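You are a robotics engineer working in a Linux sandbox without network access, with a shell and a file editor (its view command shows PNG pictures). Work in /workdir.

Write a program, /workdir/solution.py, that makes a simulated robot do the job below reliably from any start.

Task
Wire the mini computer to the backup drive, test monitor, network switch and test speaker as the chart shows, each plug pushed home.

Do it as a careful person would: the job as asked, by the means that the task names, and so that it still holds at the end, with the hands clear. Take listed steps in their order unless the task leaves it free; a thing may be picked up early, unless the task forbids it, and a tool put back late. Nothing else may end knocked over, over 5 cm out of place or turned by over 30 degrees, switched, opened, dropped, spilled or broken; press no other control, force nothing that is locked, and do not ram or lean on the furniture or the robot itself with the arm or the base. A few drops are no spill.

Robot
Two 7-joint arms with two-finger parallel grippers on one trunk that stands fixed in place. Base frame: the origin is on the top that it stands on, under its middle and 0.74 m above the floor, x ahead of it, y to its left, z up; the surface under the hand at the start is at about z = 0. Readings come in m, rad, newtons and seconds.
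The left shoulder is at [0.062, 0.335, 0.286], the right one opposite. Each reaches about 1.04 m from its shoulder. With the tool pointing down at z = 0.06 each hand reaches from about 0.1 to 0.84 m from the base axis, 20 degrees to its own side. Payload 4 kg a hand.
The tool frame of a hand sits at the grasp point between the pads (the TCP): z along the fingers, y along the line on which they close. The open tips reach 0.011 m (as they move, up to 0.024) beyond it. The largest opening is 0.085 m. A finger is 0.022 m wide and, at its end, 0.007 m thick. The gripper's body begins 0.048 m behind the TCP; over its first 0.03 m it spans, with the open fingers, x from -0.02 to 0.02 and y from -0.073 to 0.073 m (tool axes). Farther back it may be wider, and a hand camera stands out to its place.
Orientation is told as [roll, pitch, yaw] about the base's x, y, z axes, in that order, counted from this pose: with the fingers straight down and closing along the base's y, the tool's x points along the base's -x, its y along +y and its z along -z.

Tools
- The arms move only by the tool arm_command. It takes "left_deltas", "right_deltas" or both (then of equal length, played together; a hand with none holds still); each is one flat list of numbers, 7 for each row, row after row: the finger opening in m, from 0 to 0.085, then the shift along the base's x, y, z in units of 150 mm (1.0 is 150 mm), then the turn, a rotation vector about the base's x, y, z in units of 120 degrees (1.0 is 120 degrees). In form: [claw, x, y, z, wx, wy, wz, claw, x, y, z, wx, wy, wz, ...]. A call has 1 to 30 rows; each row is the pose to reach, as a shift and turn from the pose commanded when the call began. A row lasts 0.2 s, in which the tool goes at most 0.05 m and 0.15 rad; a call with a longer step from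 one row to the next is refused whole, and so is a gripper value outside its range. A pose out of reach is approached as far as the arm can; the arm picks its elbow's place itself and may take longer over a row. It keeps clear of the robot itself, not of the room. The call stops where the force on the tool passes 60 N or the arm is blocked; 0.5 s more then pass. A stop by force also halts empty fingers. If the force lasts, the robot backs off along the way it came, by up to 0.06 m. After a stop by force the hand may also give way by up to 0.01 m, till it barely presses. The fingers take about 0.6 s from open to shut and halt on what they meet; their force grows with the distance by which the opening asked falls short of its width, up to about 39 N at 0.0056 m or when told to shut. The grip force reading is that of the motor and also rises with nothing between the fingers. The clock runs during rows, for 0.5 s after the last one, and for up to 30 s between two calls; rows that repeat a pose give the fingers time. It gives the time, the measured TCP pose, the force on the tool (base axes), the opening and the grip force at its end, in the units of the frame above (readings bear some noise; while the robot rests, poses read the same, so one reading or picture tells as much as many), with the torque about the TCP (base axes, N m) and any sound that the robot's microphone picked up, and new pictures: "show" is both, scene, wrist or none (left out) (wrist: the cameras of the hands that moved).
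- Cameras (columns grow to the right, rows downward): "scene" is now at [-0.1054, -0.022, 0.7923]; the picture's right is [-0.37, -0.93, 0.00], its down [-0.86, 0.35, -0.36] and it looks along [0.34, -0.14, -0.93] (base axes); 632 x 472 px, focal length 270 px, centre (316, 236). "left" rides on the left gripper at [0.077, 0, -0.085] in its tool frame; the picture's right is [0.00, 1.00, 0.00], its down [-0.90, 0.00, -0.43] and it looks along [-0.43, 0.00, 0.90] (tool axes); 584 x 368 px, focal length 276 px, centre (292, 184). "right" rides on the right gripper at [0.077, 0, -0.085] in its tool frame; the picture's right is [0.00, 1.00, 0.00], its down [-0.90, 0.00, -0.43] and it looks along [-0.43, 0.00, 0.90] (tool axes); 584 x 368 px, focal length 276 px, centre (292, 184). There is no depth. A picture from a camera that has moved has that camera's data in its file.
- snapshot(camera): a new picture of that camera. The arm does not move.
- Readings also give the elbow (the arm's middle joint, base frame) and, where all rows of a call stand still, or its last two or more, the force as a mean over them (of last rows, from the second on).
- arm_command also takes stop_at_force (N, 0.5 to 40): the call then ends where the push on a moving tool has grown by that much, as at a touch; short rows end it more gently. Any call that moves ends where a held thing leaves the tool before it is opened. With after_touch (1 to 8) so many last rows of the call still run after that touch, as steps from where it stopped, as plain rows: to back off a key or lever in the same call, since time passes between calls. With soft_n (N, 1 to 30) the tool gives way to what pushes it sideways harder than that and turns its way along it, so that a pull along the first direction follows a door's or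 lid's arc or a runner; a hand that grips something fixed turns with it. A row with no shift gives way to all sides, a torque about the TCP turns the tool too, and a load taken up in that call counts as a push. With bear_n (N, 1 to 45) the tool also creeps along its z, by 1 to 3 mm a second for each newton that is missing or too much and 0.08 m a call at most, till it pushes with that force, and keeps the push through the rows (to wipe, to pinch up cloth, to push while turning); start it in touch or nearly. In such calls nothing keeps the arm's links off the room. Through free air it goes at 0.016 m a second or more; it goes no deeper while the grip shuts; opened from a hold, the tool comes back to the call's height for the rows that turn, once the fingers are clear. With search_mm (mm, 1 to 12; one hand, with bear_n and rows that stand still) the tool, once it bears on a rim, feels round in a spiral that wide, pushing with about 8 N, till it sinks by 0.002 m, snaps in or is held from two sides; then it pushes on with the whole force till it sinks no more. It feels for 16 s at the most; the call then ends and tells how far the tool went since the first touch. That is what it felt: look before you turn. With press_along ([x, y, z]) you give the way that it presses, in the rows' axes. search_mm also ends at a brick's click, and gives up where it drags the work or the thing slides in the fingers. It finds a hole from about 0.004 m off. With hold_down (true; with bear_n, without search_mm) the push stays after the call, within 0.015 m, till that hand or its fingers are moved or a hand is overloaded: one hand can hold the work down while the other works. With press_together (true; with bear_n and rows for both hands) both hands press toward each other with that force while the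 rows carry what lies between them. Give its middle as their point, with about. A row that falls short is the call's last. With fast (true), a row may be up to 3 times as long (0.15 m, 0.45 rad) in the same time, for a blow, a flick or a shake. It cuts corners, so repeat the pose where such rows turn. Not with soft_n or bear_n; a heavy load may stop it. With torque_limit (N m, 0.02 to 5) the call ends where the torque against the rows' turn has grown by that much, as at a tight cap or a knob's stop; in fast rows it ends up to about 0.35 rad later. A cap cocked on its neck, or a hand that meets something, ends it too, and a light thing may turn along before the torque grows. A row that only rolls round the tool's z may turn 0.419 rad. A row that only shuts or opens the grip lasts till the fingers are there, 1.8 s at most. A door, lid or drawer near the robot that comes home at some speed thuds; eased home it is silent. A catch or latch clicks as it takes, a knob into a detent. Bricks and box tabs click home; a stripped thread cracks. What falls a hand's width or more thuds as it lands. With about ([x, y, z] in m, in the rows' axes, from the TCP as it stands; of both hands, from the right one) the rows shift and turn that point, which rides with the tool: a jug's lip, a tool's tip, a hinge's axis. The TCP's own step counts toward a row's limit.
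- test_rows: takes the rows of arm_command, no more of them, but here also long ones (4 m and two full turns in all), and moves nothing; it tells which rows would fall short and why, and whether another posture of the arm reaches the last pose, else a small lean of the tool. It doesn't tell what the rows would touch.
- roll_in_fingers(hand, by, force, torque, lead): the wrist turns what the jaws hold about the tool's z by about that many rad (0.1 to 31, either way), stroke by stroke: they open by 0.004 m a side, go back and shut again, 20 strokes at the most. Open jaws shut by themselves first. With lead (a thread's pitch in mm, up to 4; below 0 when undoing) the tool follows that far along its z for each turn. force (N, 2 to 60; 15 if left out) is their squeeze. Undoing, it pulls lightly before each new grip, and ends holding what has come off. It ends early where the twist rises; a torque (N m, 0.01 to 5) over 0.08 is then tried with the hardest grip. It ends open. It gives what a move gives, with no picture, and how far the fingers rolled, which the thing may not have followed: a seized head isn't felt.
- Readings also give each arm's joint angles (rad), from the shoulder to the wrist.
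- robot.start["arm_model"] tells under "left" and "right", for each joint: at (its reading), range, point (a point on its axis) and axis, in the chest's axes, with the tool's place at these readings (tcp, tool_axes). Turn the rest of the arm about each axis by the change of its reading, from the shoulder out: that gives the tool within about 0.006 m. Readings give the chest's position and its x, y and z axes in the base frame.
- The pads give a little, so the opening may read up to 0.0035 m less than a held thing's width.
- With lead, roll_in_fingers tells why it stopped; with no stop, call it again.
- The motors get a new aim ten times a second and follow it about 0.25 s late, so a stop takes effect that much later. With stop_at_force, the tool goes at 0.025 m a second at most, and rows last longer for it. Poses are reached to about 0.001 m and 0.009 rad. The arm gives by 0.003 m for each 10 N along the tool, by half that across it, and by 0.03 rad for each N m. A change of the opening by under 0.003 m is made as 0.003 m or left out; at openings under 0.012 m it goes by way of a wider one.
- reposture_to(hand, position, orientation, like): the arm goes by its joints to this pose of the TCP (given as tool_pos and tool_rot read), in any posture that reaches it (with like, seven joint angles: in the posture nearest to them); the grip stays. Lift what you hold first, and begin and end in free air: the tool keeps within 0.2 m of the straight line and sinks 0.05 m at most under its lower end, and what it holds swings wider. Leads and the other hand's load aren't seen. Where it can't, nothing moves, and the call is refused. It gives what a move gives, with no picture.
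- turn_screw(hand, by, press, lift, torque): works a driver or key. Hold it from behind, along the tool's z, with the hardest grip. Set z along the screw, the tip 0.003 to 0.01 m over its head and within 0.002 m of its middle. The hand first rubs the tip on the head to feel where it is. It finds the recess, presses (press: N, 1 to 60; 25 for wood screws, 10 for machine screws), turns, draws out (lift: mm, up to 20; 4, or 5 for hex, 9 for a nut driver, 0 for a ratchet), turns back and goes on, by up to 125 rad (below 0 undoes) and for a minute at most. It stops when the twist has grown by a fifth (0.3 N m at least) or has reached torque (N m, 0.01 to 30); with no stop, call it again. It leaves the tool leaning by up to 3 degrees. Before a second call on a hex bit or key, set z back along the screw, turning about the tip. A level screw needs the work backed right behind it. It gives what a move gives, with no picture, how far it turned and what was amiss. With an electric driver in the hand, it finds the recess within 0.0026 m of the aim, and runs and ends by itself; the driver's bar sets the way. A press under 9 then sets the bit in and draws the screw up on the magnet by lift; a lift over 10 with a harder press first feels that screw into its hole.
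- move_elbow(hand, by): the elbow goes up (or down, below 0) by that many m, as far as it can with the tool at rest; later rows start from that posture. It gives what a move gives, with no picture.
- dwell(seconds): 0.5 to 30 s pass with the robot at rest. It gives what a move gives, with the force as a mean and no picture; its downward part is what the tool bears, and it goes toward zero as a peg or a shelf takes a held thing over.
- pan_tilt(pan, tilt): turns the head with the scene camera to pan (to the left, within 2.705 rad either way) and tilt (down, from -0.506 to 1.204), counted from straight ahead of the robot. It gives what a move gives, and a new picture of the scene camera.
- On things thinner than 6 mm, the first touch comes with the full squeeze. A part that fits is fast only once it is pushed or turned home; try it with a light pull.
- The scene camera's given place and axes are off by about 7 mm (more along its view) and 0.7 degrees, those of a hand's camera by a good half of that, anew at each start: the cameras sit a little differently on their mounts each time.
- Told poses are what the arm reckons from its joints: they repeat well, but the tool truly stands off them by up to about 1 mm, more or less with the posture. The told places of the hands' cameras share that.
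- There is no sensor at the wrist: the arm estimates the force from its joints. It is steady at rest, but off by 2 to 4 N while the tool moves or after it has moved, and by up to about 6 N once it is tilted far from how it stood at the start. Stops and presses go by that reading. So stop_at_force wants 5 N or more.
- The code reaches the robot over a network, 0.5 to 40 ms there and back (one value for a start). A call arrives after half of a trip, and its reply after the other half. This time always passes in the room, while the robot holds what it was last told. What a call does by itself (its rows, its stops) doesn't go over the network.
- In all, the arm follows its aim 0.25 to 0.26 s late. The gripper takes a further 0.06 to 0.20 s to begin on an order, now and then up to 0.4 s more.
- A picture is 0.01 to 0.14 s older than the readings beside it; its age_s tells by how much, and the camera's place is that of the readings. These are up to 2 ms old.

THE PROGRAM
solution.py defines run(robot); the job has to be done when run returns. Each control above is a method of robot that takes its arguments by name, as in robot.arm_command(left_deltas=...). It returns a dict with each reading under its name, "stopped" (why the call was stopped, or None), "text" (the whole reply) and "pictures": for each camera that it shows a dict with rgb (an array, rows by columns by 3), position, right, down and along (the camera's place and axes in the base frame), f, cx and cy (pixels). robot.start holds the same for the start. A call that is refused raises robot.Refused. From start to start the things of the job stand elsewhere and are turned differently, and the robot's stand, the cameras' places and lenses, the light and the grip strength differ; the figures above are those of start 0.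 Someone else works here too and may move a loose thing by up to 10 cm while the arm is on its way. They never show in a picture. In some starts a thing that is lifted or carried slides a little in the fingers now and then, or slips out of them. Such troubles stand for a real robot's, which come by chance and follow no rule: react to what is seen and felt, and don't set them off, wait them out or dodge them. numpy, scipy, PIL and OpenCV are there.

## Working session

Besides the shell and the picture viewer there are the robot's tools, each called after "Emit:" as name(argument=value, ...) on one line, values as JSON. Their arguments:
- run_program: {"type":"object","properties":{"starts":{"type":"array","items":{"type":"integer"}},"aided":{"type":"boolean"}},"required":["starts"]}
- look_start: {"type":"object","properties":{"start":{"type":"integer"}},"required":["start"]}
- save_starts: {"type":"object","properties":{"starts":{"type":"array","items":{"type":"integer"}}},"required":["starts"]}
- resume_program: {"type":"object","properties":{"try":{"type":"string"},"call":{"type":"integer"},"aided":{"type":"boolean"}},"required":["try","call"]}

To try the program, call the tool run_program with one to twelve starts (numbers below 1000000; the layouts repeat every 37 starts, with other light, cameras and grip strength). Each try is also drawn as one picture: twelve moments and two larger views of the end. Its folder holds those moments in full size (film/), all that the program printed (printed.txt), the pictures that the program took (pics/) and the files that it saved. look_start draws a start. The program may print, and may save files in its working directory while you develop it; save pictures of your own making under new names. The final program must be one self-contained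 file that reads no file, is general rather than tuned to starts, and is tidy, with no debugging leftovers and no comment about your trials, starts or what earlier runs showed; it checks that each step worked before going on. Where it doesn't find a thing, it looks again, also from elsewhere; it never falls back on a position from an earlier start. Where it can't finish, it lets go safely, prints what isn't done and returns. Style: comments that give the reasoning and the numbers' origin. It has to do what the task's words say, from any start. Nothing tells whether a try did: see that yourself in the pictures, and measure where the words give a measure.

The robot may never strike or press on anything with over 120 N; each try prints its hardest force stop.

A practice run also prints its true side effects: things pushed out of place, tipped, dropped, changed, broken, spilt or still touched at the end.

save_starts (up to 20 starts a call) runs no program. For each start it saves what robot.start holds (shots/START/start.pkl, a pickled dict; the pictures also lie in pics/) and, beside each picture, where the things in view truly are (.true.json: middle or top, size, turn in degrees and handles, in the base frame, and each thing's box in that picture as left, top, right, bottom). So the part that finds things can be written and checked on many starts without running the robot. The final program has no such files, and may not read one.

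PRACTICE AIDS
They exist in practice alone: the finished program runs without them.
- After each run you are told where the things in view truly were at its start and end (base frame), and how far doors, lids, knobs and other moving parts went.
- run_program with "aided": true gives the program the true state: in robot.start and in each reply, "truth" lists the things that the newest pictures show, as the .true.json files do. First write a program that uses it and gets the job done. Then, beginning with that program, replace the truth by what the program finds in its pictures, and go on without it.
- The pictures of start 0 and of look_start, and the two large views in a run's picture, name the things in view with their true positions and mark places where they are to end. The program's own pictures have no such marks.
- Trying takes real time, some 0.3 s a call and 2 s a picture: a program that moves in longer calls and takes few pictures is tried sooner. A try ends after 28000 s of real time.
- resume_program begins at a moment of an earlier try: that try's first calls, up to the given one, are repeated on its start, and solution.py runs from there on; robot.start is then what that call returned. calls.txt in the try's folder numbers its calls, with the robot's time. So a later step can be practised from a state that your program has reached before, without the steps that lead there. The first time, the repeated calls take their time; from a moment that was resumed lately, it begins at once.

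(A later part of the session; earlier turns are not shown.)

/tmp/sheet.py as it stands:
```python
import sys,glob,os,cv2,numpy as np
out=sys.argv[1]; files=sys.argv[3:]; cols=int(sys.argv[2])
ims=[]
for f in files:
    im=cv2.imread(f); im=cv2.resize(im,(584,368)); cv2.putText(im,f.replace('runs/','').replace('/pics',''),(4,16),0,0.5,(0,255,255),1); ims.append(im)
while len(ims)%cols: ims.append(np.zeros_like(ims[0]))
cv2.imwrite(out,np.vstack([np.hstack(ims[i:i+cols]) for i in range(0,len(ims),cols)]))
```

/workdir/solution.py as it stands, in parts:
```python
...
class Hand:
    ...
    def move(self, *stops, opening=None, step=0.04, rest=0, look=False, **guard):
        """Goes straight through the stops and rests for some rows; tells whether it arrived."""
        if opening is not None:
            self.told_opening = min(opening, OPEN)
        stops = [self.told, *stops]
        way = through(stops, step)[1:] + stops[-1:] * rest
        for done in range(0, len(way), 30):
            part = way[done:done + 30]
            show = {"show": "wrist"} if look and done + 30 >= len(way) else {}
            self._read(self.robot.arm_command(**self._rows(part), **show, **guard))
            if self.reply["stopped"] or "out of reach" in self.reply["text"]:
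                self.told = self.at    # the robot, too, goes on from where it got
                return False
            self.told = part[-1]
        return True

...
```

View /tmp/s30.png

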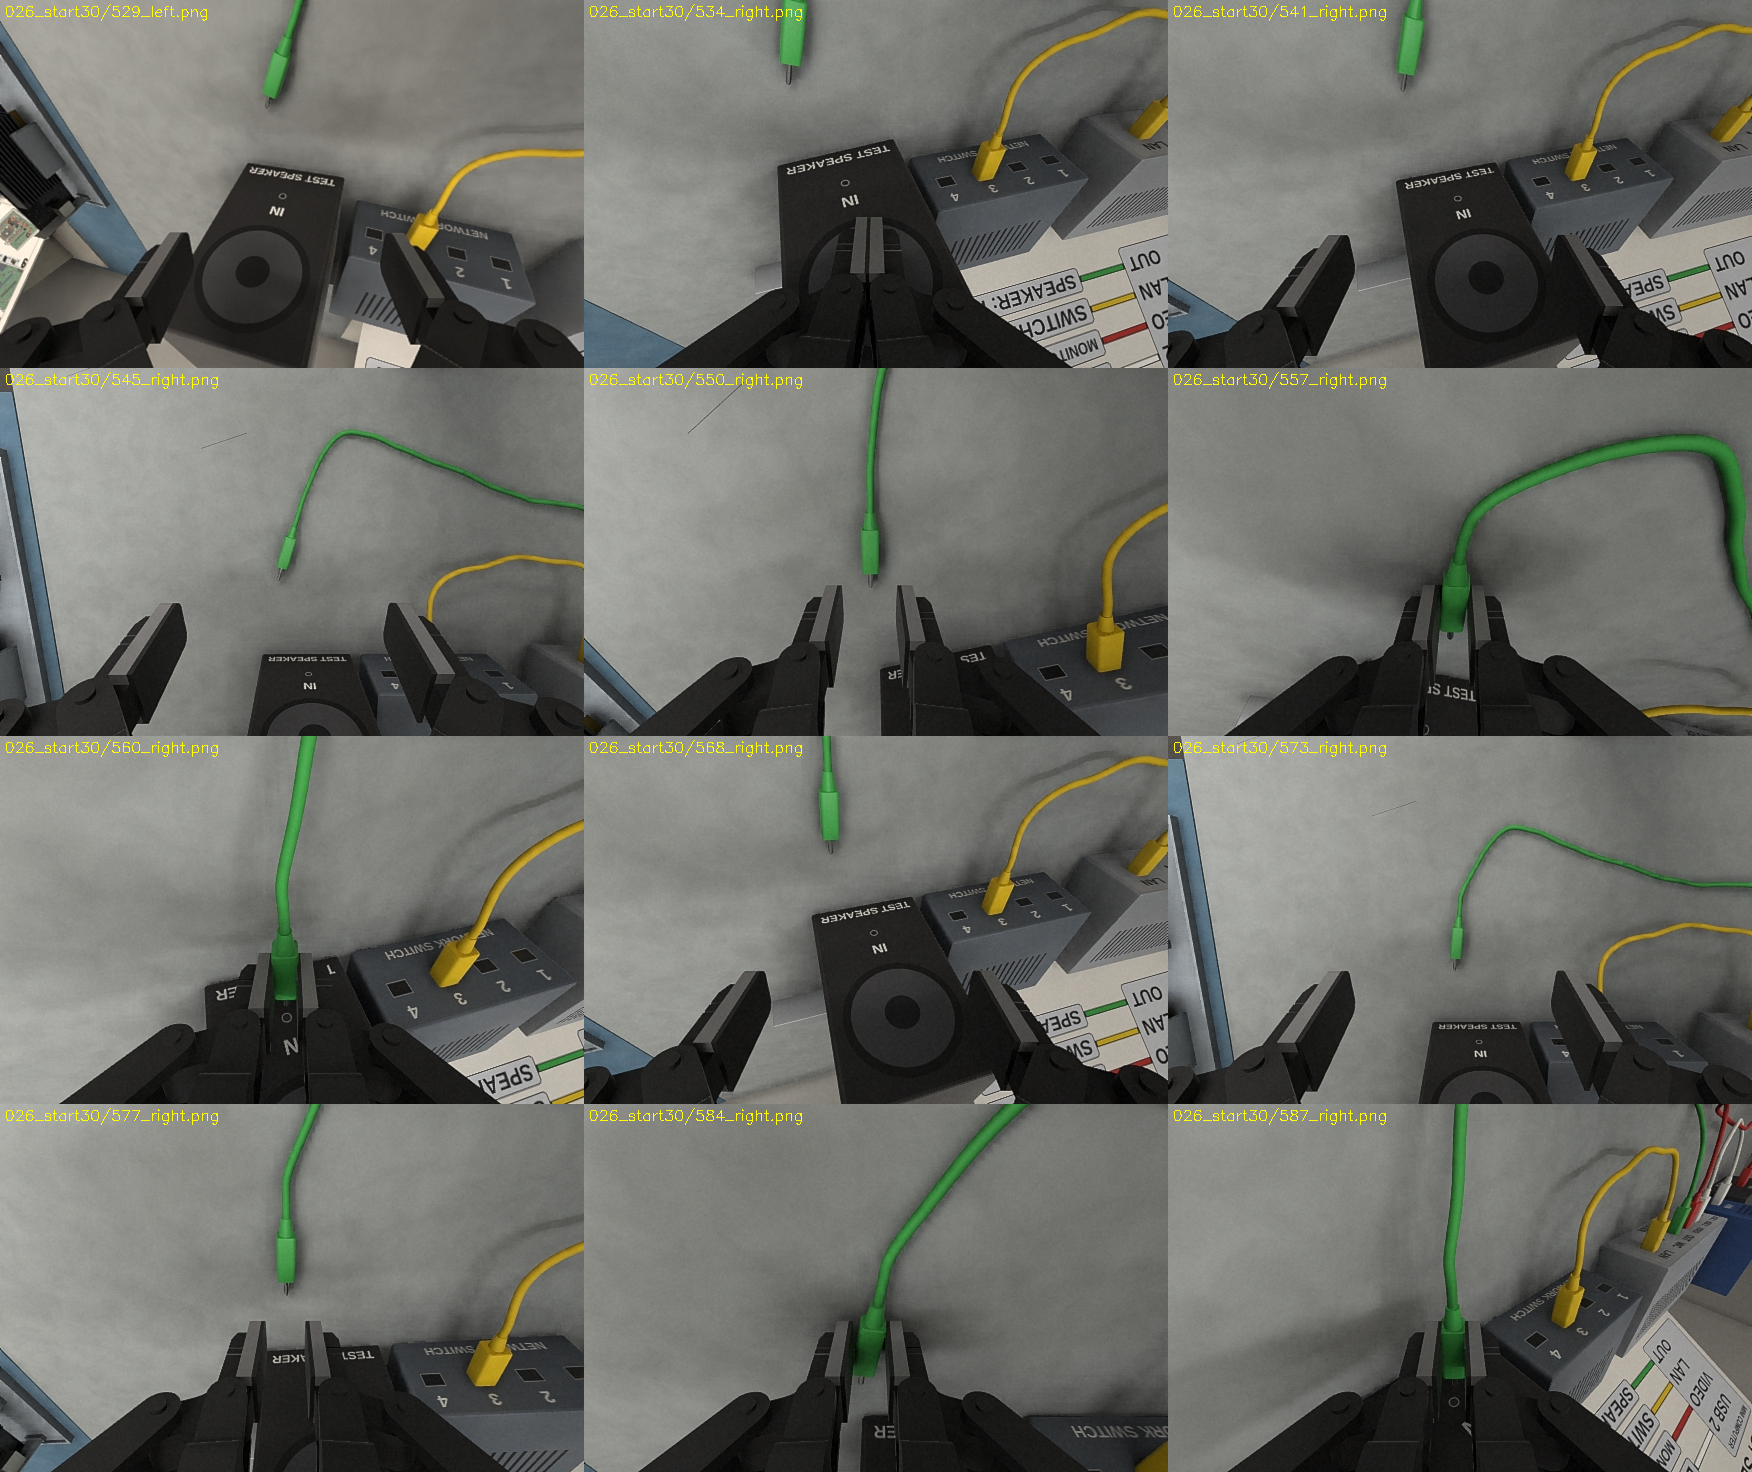

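View /tmp/s30b.png

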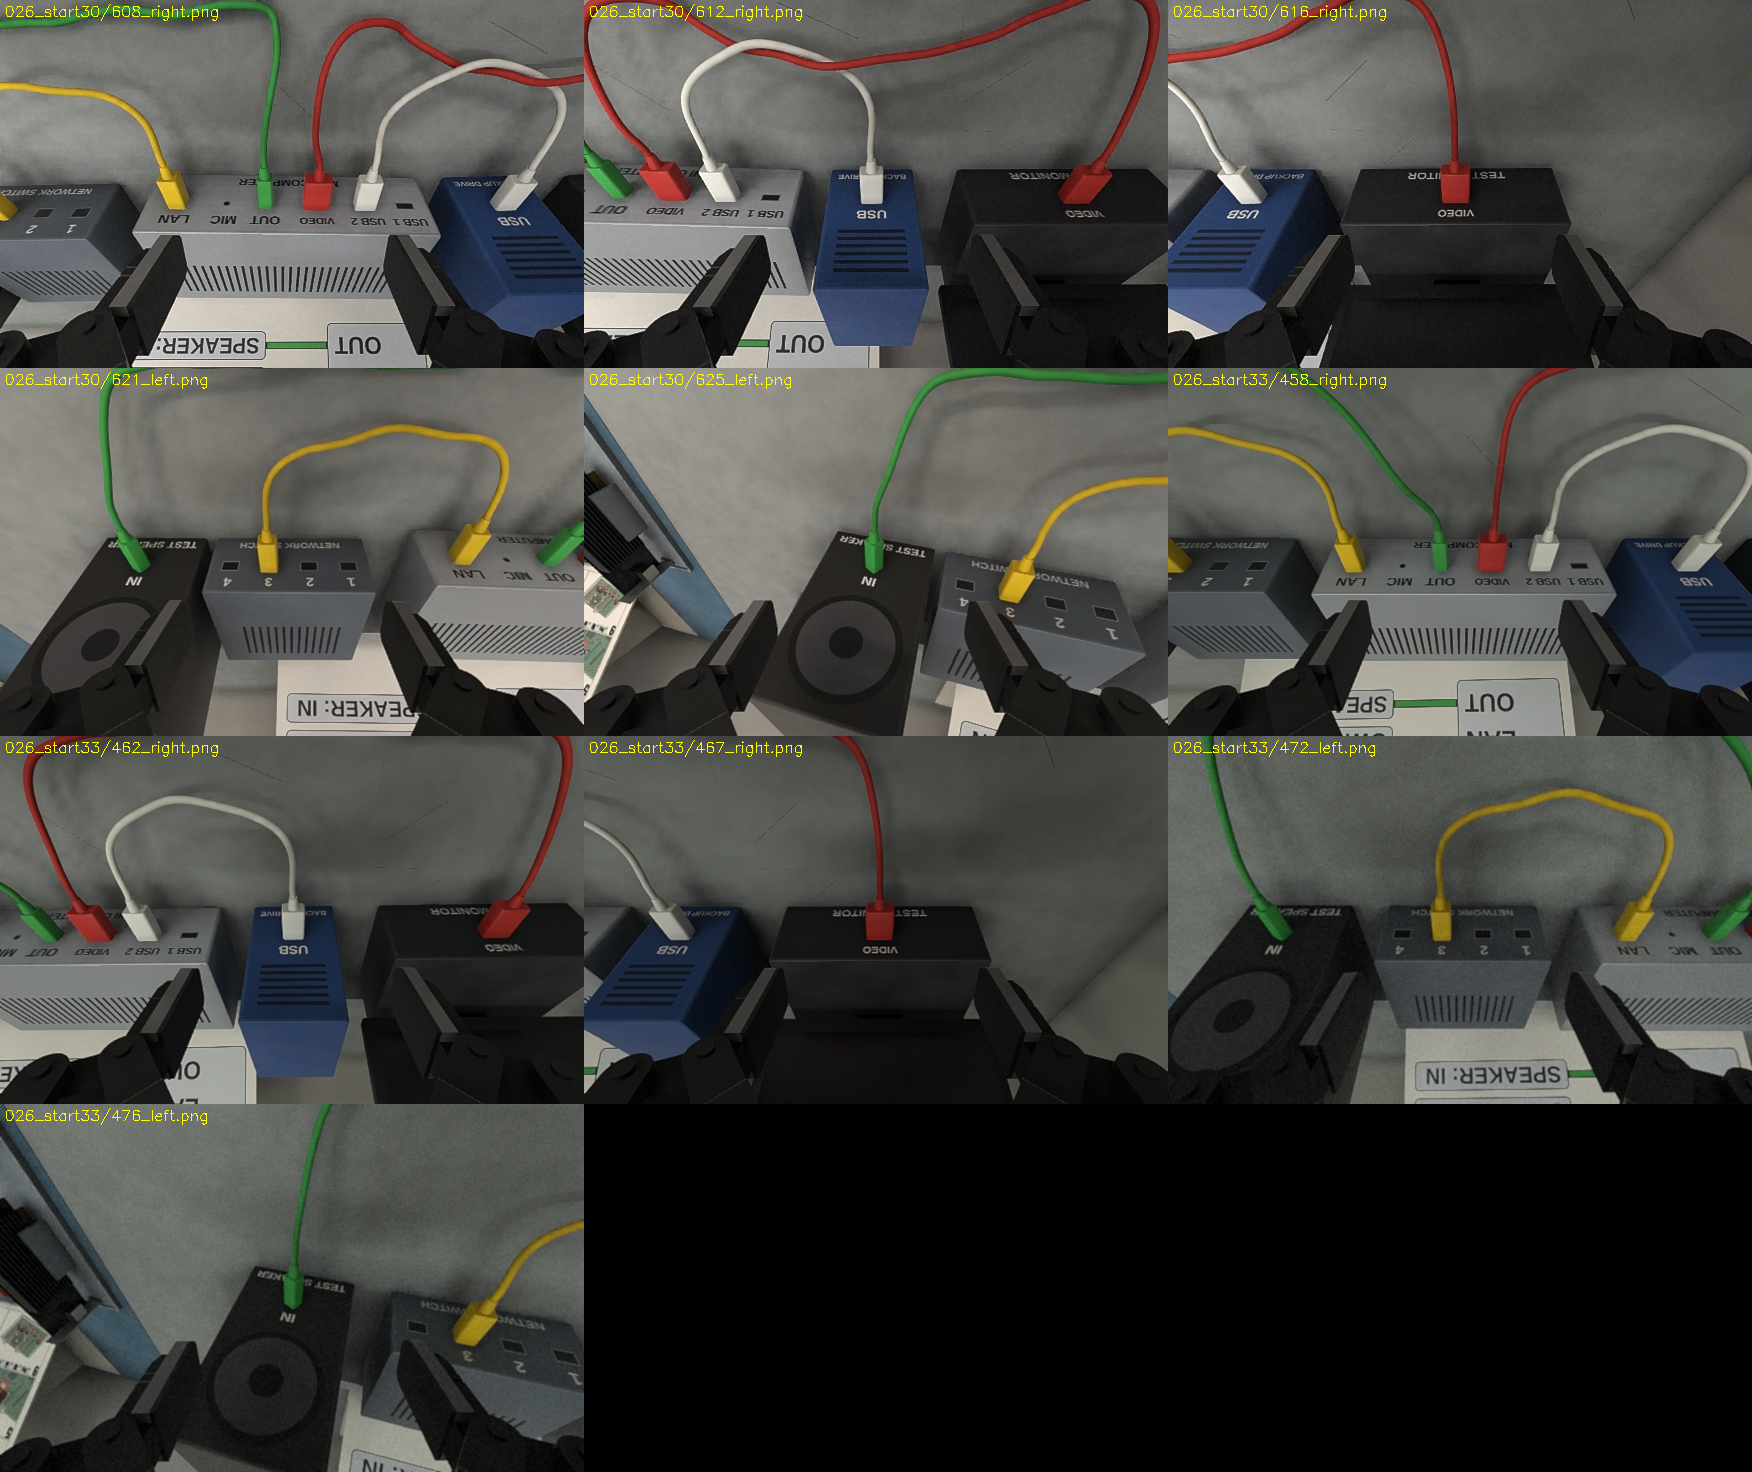

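```bash
cd /workdir; P=runs/026_start30/pics; python3 /tmp/sheet.py /tmp/s30c.png 3 $P/{286_left,304_left,308_left,314_right,327_right,333_left,345_right,350_right,362_right,366_right,377_right,382_right}.png;  python3 /tmp/sheet.py /tmp/s30d.png 3 $P/{394_right,398_right,402_right,406_right,410_right,430_right,434_right,441_right,446_right,450_right,454_right,473_left}.png; sed -n '270,400p' runs/026_start30/calls.txt | cut -c1-120 | sed 's/ arm_command//' | tr '\n' ';'; echo; sed -n 786,866p solution.py; sed -n 1316,1490p solution.py
```

```text
270 568.8 s;271 569.9 s;272 577.2 s;273 579.6 s reposture_to;274 590.0 s reposture_to;275 591.1 s;276 594.9 s;277 596.8 s;278 598.7 s;279 600.5 s;280 602.6 s;281 605.5 s;282 608.8 s;283 609.9 s;284 612.1 s;285 614.1 s;286 619.7 s reposture_to;287 620.8 s;288 621.9 s;289 624.5 s;290 639.6 s reposture_to;291 643.4 s reposture_to;292 644.9 s;293 648.8 s;294 650.7 s;295 652.6 s;296 654.2 s;297 658.9 s;298 662.2 s;299 663.3 s;300 664.6 s;301 667.1 s;302 670.3 s reposture_to;303 674.0 s reposture_to;304 676.1 s;305 678.0 s;306 681.4 s;307 687.8 s reposture_to;308 689.1 s;309 693.0 s;310 694.9 s;311 696.8 s;312 698.5 s;313 704.4 s;314 707.7 s;315 708.9 s;316 710.2 s;317 712.3 s;318 714.0 s reposture_to;319 715.4 s;320 716.5 s;321 719.0 s;322 721.7 s reposture_to;323 723.3 s;324 727.2 s;325 729.1 s;326 731.0 s;327 732.8 s;328 738.0 s;329 741.3 s;330 742.4 s;331 744.0 s;332 746.6 s;333 749.6 s reposture_to;334 750.9 s;335 752.0 s;336 754.5 s;337 757.5 s reposture_to;338 758.9 s;339 762.9 s;340 764.7 s;341 766.7 s;342 768.4 s;343 772.7 s;344 776.0 s;345 777.1 s;346 778.5 s;347 780.9 s;348 793.7 s reposture_to;349 795.0 s;350 797.1 s;351 799.2 s;352 801.6 s reposture_to;353 802.8 s;354 803.9 s;355 805.6 s;356 806.5 s reposture_to;357 807.7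 s;358 808.8 s;359 811.8 s;360 818.2 s reposture_to;361 819.4 s;362 823.2 s;363 825.1 s;364 827.1 s;365 828.8 s;366 839.8 s;367 841.0 s;368 841.7 s;369 842.5 s;370 843.2 s;371 843.9 s;372 844.7 s;373 845.4 s;374 846.1 s;375 846.9 s;376 847.6 s;377 848.3 s;378 849.1 s;379 849.8 s;380 850.9 s;381 852.3 s;382 854.0 s;383 857.1 s reposture_to;384 858.6 s;385 860.8 s;386 862.8 s;387 864.0 s reposture_to;388 865.3 s;389 867.8 s;390 872.1 s;391 874.9 s;392 875.8 s;393 878.3 s;394 879.5 s reposture_to;395 881.6 s;396 884.5 s;397 886.6 s;398 889.0 s reposture_to;399 890.5 s;400 891.6 s;
            if np.any((x > front - margin) & (x < back) & (np.abs(y) < width / 2 + margin) & (z < top + margin)):
                return True
        return False

    def collides(self, hand, stops, opening):
        outside = hull(opening)
        points = np.concatenate([place(tool, outside) for tool in through(stops, 0.03, 0.2)])
        if self.in_solid(points, 0.001):
            return True
        gaps, _ = robot_around(hand.side).query(points, distance_upper_bound=0.065)     # its parts' radius is 0.05
        return gaps.min() < np.inf

    def can_stand(self, hand, tool, opening):
        return spare_reach(hand.side, tool) > 0 and not self.collides(hand, [tool], opening)

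    def cost(self, hand, stops, opening, in_touch=()):
        """How awkward it is to come down to the first stop and go on through the others."""
        stops = way_down(hand, stops[0]) + stops[1:]
        cost = route(hand, stops + list(in_touch))[0]
        if cost == np.inf or self.collides(hand, stops, opening):
            return np.inf
        return cost + 0.2 * (hand in self.parked)

    def rise(self, hand):
        """Lifts a hand above the devices: only there may its arm swing into another posture."""
        for aside in (pose(), pose(-0.03, 0.06 * MIRROR[hand.side]), pose(-0.03, -0.06 * MIRROR[hand.side])):
            if hand.told[2, 3] < SAFE_HEIGHT - 0.02:
                hand.move(*(aside @ stop for stop in way_down(hand, hand.told)[1::-1]))
        if hand.told[2, 3] < SAFE_HEIGHT - 0.02:
            raise Setback(f"the {hand.side} arm cannot rise")

    def park(self, hand):
        if hand not in self.parked:
            self.rise(hand)
            hand.reposture(PARKED[hand.side], route(hand, [PARKED[hand.side]])[1])
            self.parked.add(hand)

    def bring(self, hand, stops, opening):
        """Brings an empty hand to the first stop, in a posture that suits the others too, and looks."""
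        for other in self.hands:
            if other is not hand:
                self.park(other)
        self.parked.discard(hand)
        self.rise(hand)
        down = way_down(hand, stops[0])
        hand.reposture(down[0], route(hand, down + stops[1:])[1])
        hand.go(down[1], opening=opening)
        hand.go(down[2], rest=2, look=True, stop_at_force=TOUCH)
        return View(hand)

    def look_at(self, target, lean, depth):
        """A view with the target in its middle, that far from an open hand's camera."""
        middle = pose(*CAMERA_PLACE + depth * CAMERA_AXIS)
        options = [((less / 12) ** 2 + (roll / 20) ** 2,
                    (hand, [target @ pose(lean=lean - less, roll=roll) @ DOWN @ inv(middle)], OPEN))
                   for hand in self.hands for less in (0, 10, 20, 30) for roll in (0, -15, 15, -30, 30)]
        _, best = cheapest(options, lambda option: self.cost(*option))
        if best is None:
            raise Setback("no hand can look there")
        return self.bring(*best)

    def calibrate(self, hand):
        """Measures the camera's mount, with the hand leant back so that only the table is behind its pads."""
        views = []
        for x, y in itertools.product((0.24, 0.21, 0.27), (0.06, 0.10, 0.14)):
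            tool = pose(x, y * MIRROR[hand.side], 0.09, lean=-25) @ DOWN
            if views:
                hand.go(tool, rest=2, look=True)
            views.append(View(hand) if views else self.bring(hand, [tool], OPEN))
            hand.mount = fit_mount(views) if len(views) > 1 else None
            if hand.mount is not None:
                return
        raise Setback(f"the {hand.side} camera does not show the pads clearly")


# ----------------------------------------------------------- ways to hold a plug
CARRY_HEIGHT = 0.075    # of a carried plug: the fingertips pass over plugs that are in their sockets
HOVER = 0.06            # from this far above its grip a hand sees a plug clear of its fingers
APPROACH = 0.015        # from this far before the socket, it shows between the fingers
ON_CABLE = 0.055        # this far behind a body's front, the pads have the bare cable between them

class Wiring(Planner):
    """Takes the plugs to their sockets."""

    def __init__(self, robot):
        super().__init__(robot)
        self.backed = {}        # the poses in which devices stood against the rail
        self.tipped = collections.Counter()     # how often each end's plug has seemed pitched in the fingers
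        self.pushed = collections.Counter()     # how often it has been gripped anew in its socket

    def shove(self, name, sideways):
        """Pushes a device's front with shut fingers, going that far to the left for each step ahead.

        Tells whether it met the rail. Does nothing where no hand has room.
        """
        middle = pose(*self.devices[name][:2, 3], 0.02)     # below the sockets, above the loose leads
        options = []
        for hand, lean, roll in itertools.product(self.hands, (15, 22, 29), (0, -15, 15, -30, 30)):
            tool = pose(lean=lean, roll=roll) @ DOWN @ pose(0.011, 0, -FINGERTIP)
            stops = [middle @ pose(x, x * sideways, z) @ tool
                     for x, z in ((-0.02, 0.08), (-0.02, 0), (-0.007, 0), (0.06, 0))]
            options.append((((lean - 15) / 30) ** 2 + (roll / 20) ** 2, (hand, stops[:3], 0, stops[3:])))
        _, best = cheapest(options, lambda option: self.cost(*option))
        if best is None:
            return True
        hand, stops, _, far = best
        self.bring(hand, stops + far, 0)
        hand.go(*stops[1:], stop_at_force=TOUCH)
        at_rail = not hand.move(*far, step=0.004, stop_at_force=40)    # the computer slides at about 30 N
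        self.devices[name] = pose(*place(hand.at, [-0.011, 0, FINGERTIP])[:2])
        hand.move(pose(-0.02) @ hand.at)
        self.survey(name)
        return at_rail

    def back_up(self, name):
        """Sets a device flat against the rail behind it, which then takes the push of its plugs.

        One that touches with a corner would swing round under a plug and jam it. Its front
        has to go sideways by its depth times the skew, in the 24 mm that build up the push.
        """
        if any(end.device == name for end in self.seated) or (
                name in self.backed and distance(self.backed[name], self.devices[name]) < 0.002):
            return
        at_rail = False
        for _ in range(4):
            skew = np.radians(heading(self.devices[name]))
            if at_rail and abs(skew) < 0.025:
                break
            at_rail = self.shove(name, at_rail * 0.12 * skew / 0.024)
        self.backed[name] = self.devices[name]

    def grasp(self, grip, plug):
        """Lowers the open fingers round a plug and shuts them; gives its pose in the tool frame."""
        hand = grip.hand
        hand.go(plug @ grip.tool, step=0.01, rest=1, stop_at_force=TOUCH)
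        hand.move(opening=0, rest=4)
        if abs(hand.opening - (LEADS[grip.colour].width if grip.back < BODY else CABLE)) > 0.0015:
            if not on_socket(plug):     # let go a little higher, a plug on its side is rolled back by its cable
                hand.move(pose(z=0.015) @ hand.told, stop_at_force=TOUCH)
            raise Setback("the fingers did not shut on the plug alone")
        # Shutting, the pads bring the plug into line; lengthwise, in height and in pitch it stays put.
        offset = grip.tool @ inv(hand.at) @ plug
        return inv(grip.tool) @ pose(offset[0, 3], 0, offset[2, 3], lean=pitch(offset))

    def pick(self, legs):
        """Takes hold of the plug at the start of its legs, after a last look from just above."""
        grip, plug = legs[0].grip, legs[0].start
        view = self.bring(grip.hand, tool_stops(legs), grip.opening)
        if not on_socket(plug) and grip.back < BODY:    # from over its cable, the fingers hide it
            self.hide_devices(view)
            share = colour_maps(view)[grip.colour]
            plug, match = max((fit_lying(view, share, grip.colour, plug @ pose(x)) for x in (0, -0.004, 0.004)),
                              key=lambda fit: fit[1])
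            if match < 0.42 or distance(plug, legs[0].start) > 0.012:
                raise Setback("the plug is no longer where it was")
        grip.hand.go(pose(z=0.03) @ plug @ grip.tool, stop_at_force=TOUCH)
        return self.grasp(grip, plug)

    def carry(self, leg, held):
        """Takes a held plug to just before its socket, or down on to the table."""
        hand = leg.grip.hand
        way = [frame @ inv(held) for frame in leg._replace(start=hand.at @ held).way[1:]]
        hand.go(*way[:-1], step=0.02, rest=2, look=on_socket(leg.target), stop_at_force=TOUCH)
        for _ in range(2):      # an error of the force reading may end so soft a move early
            if not on_socket(leg.target) and hand.at[2, 3] > way[-1][2, 3] + 0.006:
                hand.move(pose(z=0.0005) @ way[-1], step=0.01, stop_at_force=8)

    def regrip(self, end, old, new, spot):
        """Changes the grip on a plug that has been set down, which lets it settle.

        Its stiff cable would turn it away, so the pads stay within 2 mm of it. A plug that has
        tipped before may be held askew by its cable even on the table: the hand then follows its pitch.
        """
        hand, colour = new.hand, new.colour
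        hand.move(opening=LEADS[colour].width + 0.004, rest=3)
        halfway = new._replace(lean=(old.lean + new.lean) / 2, back=(old.back + new.back) / 2, clearance=0.003)
        hand.go(spot @ halfway.tool, spot @ new.tool, step=0.005, rest=2, look=True, stop_at_force=TOUCH)
        shift, lean = slide_in_fingers(View(hand), colour, inv(hand.at) @ spot)
        rests_on = pose(-BODY * (lean > 0), 0, -LEADS[colour].height / 2)
        return self.grasp(new, spot @ pose(shift) @ pitched(rests_on, lean if self.tipped[end] else 0))

    def press(self, hand, held, socket, tip, aim):
        """Pushes a plug straight in till it snaps home or sticks; gives its tip's depth and which it was."""
        goal = np.array([max(-tip - 0.002, (inv(socket) @ hand.at @ held)[0, 3]), *aim, 0, 0, 0])
        hand.go(socket @ nudge(goal) @ inv(held), rest=1)
        unloaded = hand.force
        while True:
            # The arm gives by 0.6 mm a newton, so each step adds little more than 3 N.
            goal[0] += 0.002
            moved = hand.move(socket @ nudge(goal) @ inv(held))
            plug = inv(socket) @ hand.at @ held
            depth, force = tip + plug[0, 3], (hand.force - unloaded) @ socket[:3, :3]
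            if "snap" in hand.reply["text"]:    # the catch takes up to 4 mm before the plug bottoms
                hand.move(socket @ pose(0.003) @ nudge(goal) @ inv(held))
                return tip, "home"
            # Held up at the front it has missed; the first 2.5 mm of the socket take up to 20 N.
            limit = np.interp(depth, [0.0003, 0.0015, 0.003], [18, 30, FIRM_PUSH])
            if not moved or -force[0] > limit or depth > tip + 0.04:
                return depth, "stuck"
            # A plug that goes in stays within 2 mm of the aim; one that is askew is levered farther.
            if np.linalg.norm(plug[1:3, 3] - aim) > 0.004:
                return depth, "wedged"
            # Under load the hand sinks, drifts and tilts, which would jam the plug. So half of the
            # side force is given way to, at 2.3 N a millimetre, and most of the tilt is taken back.
            goal[1:3] += 0.5 * force[1:] / 2300
            goal[3:] -= 0.7 * turn_between(np.eye(4), plug)

    def aim(self, end, leg, held):
        """From just before a socket, measures it and the held plug afresh; gives both poses."""
        hand, lead, name = leg.grip.hand, LEADS[end.colour], end.device
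        view = View(hand)
        shift, droop = slide_in_fingers(view, end.colour, held)
        held = held @ pose(shift)
        if not 0.013 < leg.grip.back + (leg.grip.tool @ held)[0, 3] < 0.029:
            raise Setback("the plug has slid in the fingers")     # they would meet the device, or barely hold
        # A socket straightens a plug by 5 degrees; one that is 10 off wedges. First it gets a fresh
        # grip, then the hand makes up for the pitch, and then, as the light may mislead, it does not.
        if abs(droop) > 6:
            self.tipped[end] += 1
            level = held @ pitched(PIVOT, droop)
            tool = leg.target @ inv(level)
            if self.tipped[end] % 3 == 2 and self.can_stand(hand, tool, lead.width):
                held = level
            elif self.tipped[end] % 3:
                raise Setback("the plug has tipped in the fingers")
        view = self.without_leads(view)
        view.hide(place(hand.at @ held, box((-BODY - 0.06, lead.tip), (-lead.width / 2, lead.width / 2),
                                            (-lead.height / 2, lead.height / 2))))
        for side in (1, -1):    # far to the side, the camera's small errors shift the print by millimetres
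            view.hide(place(self.socket(end), box([0], (side * 0.045, side * 0.25), (-0.04, 0.04))))
        frame, match, _ = search_front(view, name, self.devices[name], 0.004, 0.004, 0,
                                       left=DEVICES[name].sockets[end.label].left, trust=0.03)
        if match < 0.4:
            raise Setback("the socket is no longer where it was")
        return frame @ inv(self.devices[name]) @ leg.target, held

    def insert(self, end, leg, held):
        """Feels for the socket's mouth and pushes the plug in; tells whether it snapped home."""
        hand, tip = leg.grip.hand, LEADS[end.colour].tip
        socket, held = self.aim(end, leg, held)
        for aim in AIMS:
            depth, outcome = self.press(hand, held, socket, tip, aim)
            if outcome == "wedged" and self.pull(hand, held):
                raise Setback("the plug went in askew")
            if depth > 0.0035:      # pulling at it now would drag a light device along
                return outcome == "home"
            hand.move(hand.at)
            hand.move(socket @ pose(-tip - APPROACH) @ inv(held), step=0.004, rest=1)
        raise Setback("the plug did not find its way in")

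    def pull(self, hand, held):
        """Draws a wedged plug out and tells whether it came; a light device that follows is pushed back."""
        hand.move(hand.at, rest=2)
        start, unloaded = hand.told, hand.force
        back = start @ held @ pose(-0.03) @ inv(held)      # the arm gives by half of that before it pulls with 25 N
        if hand.move(back, step=0.003, rest=3) and np.linalg.norm(hand.force - unloaded) < 8:
```

View /tmp/s30c.png

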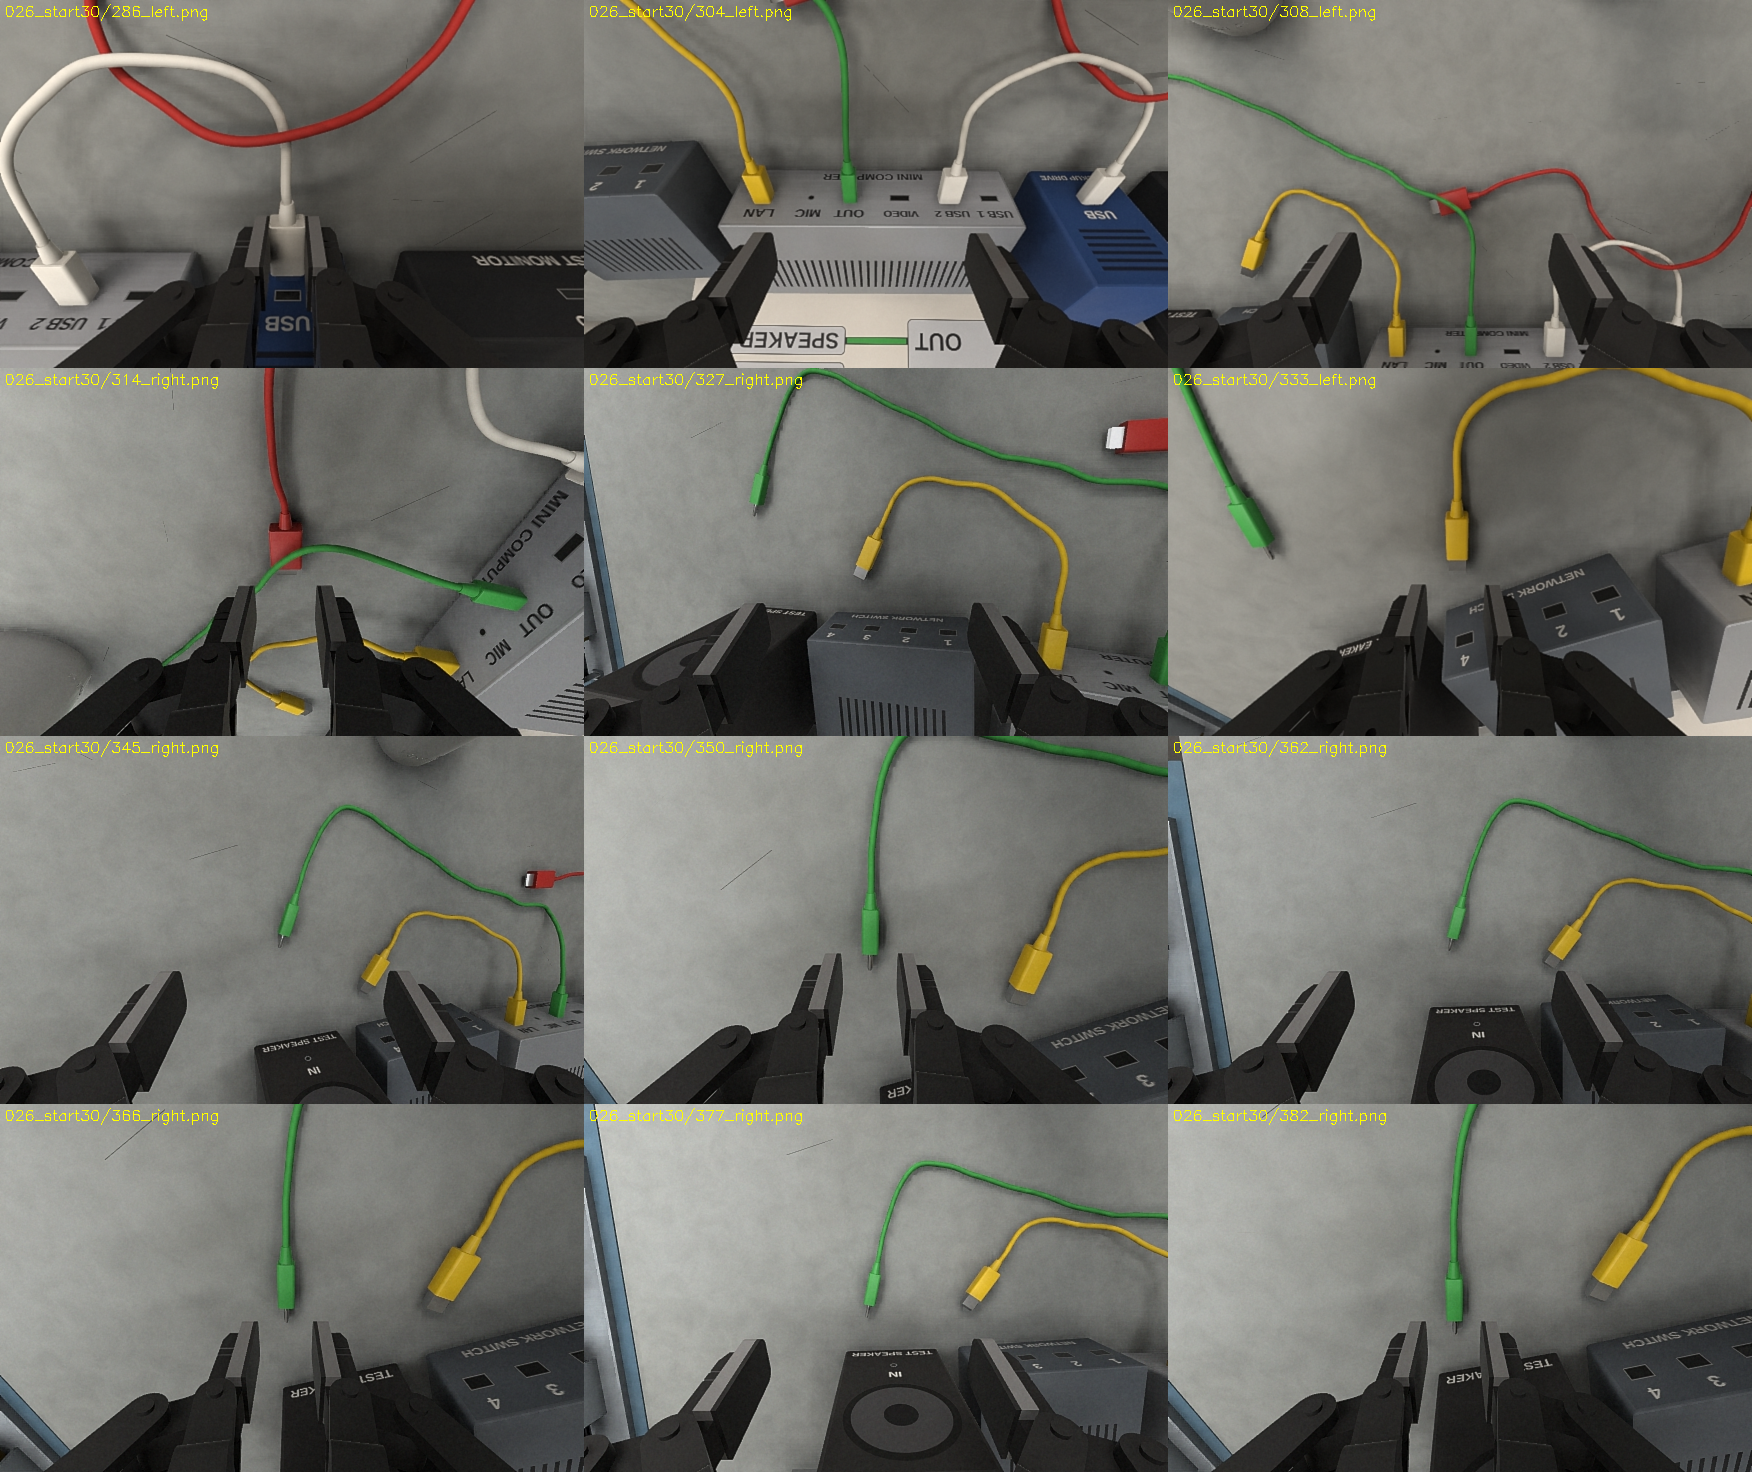

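View /tmp/s30d.png

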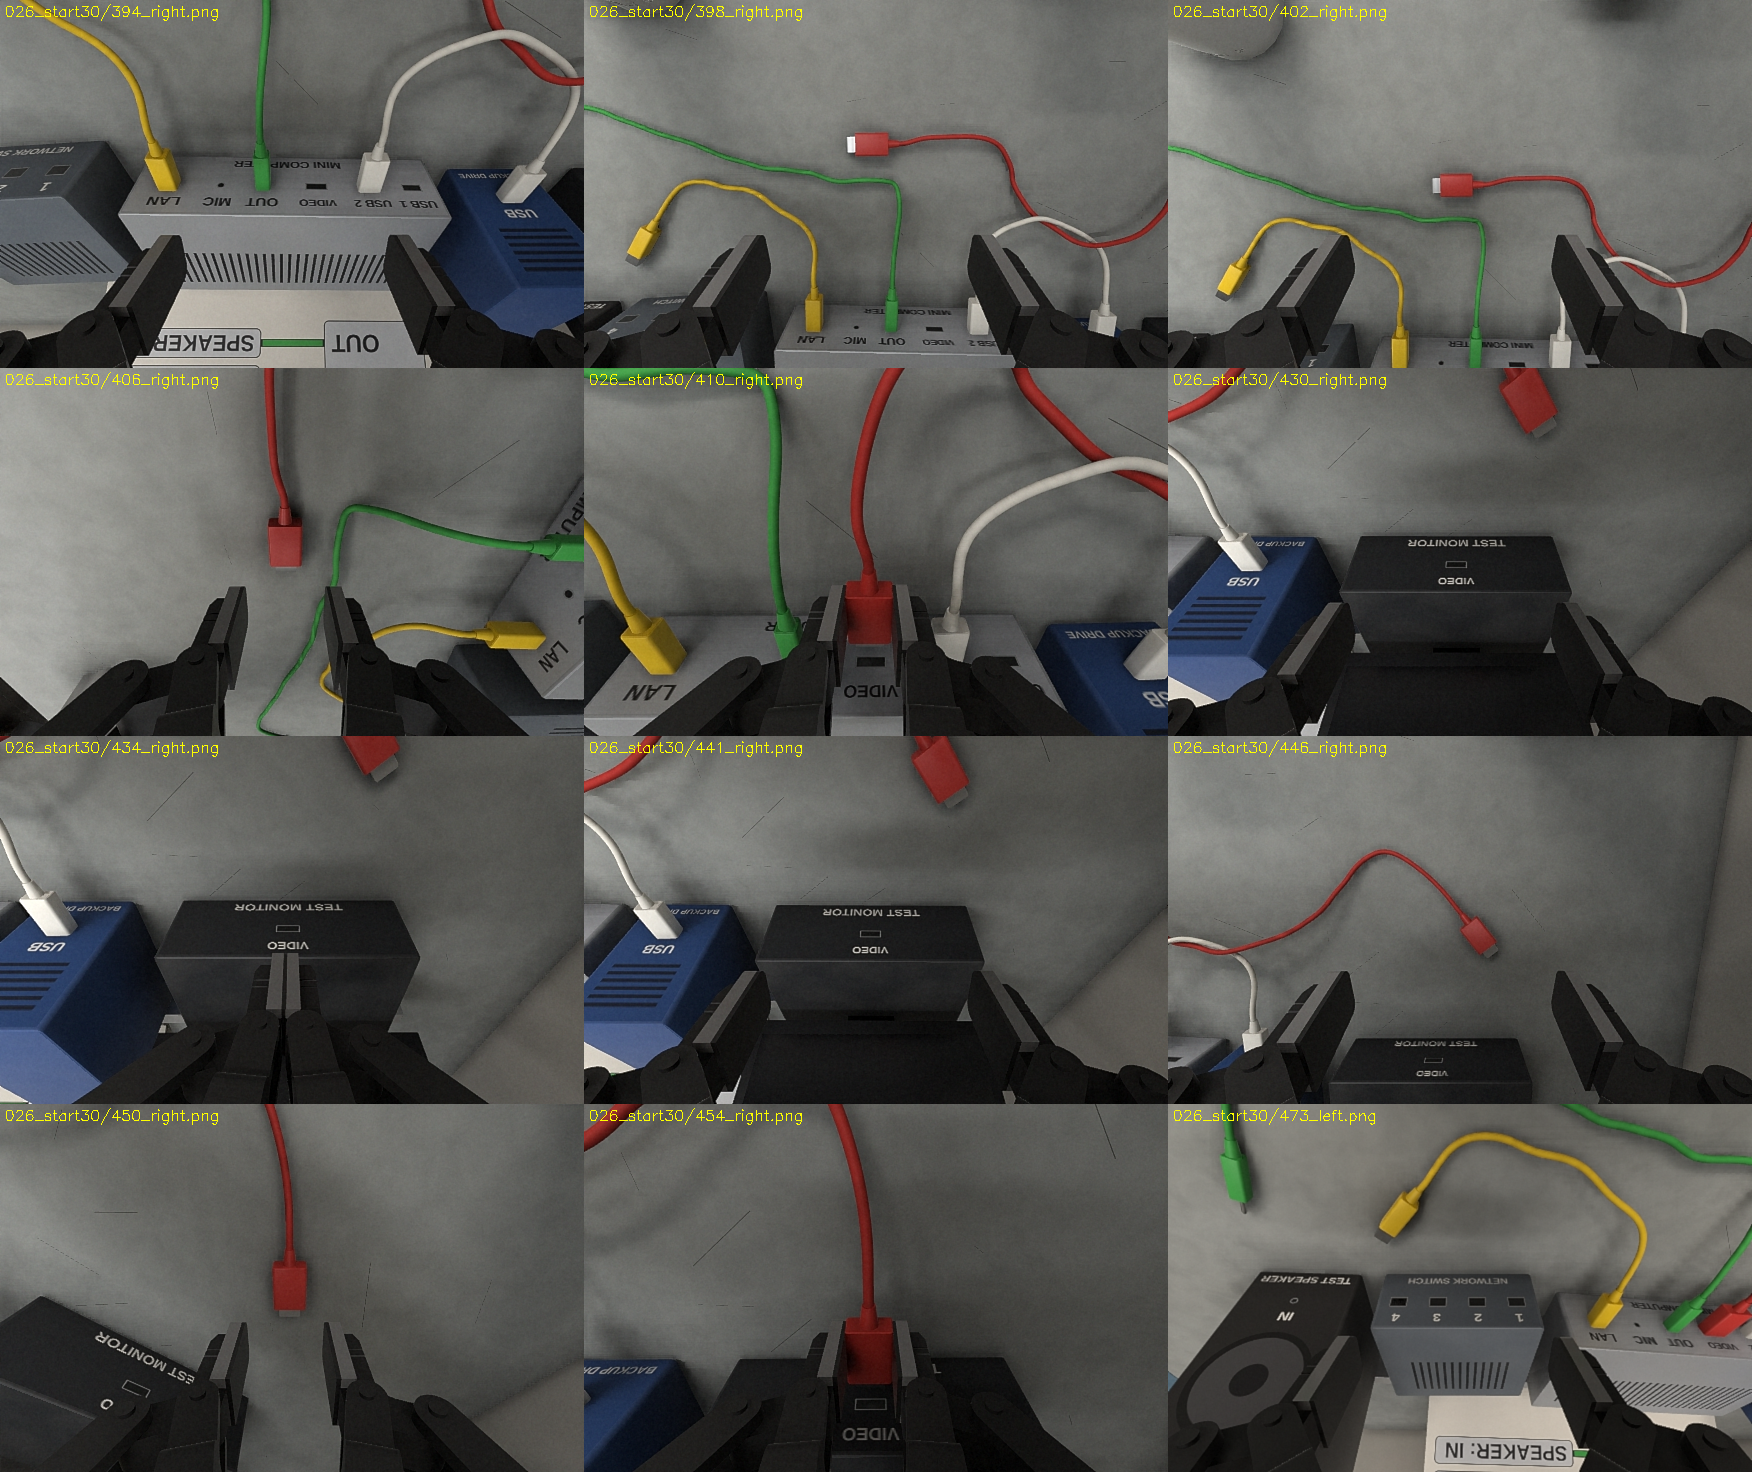

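```bash
cd /workdir; cat > /tmp/final.py <<'E'
import glob,cv2,numpy as np
runs=sorted(glob.glob('runs/025_start*'))+sorted(glob.glob('runs/026_start*'))
rows=[]
for r in runs:
    last=sorted(glob.glob(r+'/film/*.png'))[-1]
    sc=cv2.imread(last); h,w=sc.shape[:2]
    sc=cv2.resize(sc[0:int(h*.5),int(w*.2):int(w*.78)],(430,280),interpolation=cv2.INTER_CUBIC)
    cv2.putText(sc,r[-7:],(4,18),0,0.6,(0,255,255),2)
    p=sorted(glob.glob(r+'/pics/*.png'))[-5:]
    ims=[cv2.resize(cv2.rotate(cv2.imread(f),cv2.ROTATE_180),(444,280),interpolation=cv2.INTER_AREA) for f in (p[0],p[2],p[3])]
    rows.append(np.hstack([sc]+ims))
for i in range(3):
    cv2.imwrite(f'/tmp/final{i}.png',np.vstack(rows[6*i:6*i+6]))
E
python3 /tmp/final.py; ls runs/025_start23/pics/*.png | xargs -n1 basename | tail -45 | tr '\n' ' '; wc -l runs/025_start23/calls.txt
```

```text
396_left.png 400_left.png 405_left.png 427_left.png 431_left.png 439_left.png 443_left.png 449_right.png 462_left.png 466_left.png 471_right.png 484_left.png 488_left.png 494_right.png 506_right.png 510_right.png 514_right.png 519_left.png 523_left.png 528_left.png 532_left.png 537_right.png 550_left.png 554_left.png 559_right.png 572_left.png 576_left.png 581_right.png 593_right.png 597_right.png 601_right.png 607_left.png 611_left.png 615_left.png 619_left.png 624_right.png 637_left.png 641_left.png 645_left.png 649_left.png 670_left.png 674_left.png 679_right.png 684_left.png 688_left.png 631 runs/025_start23/calls.txt
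```

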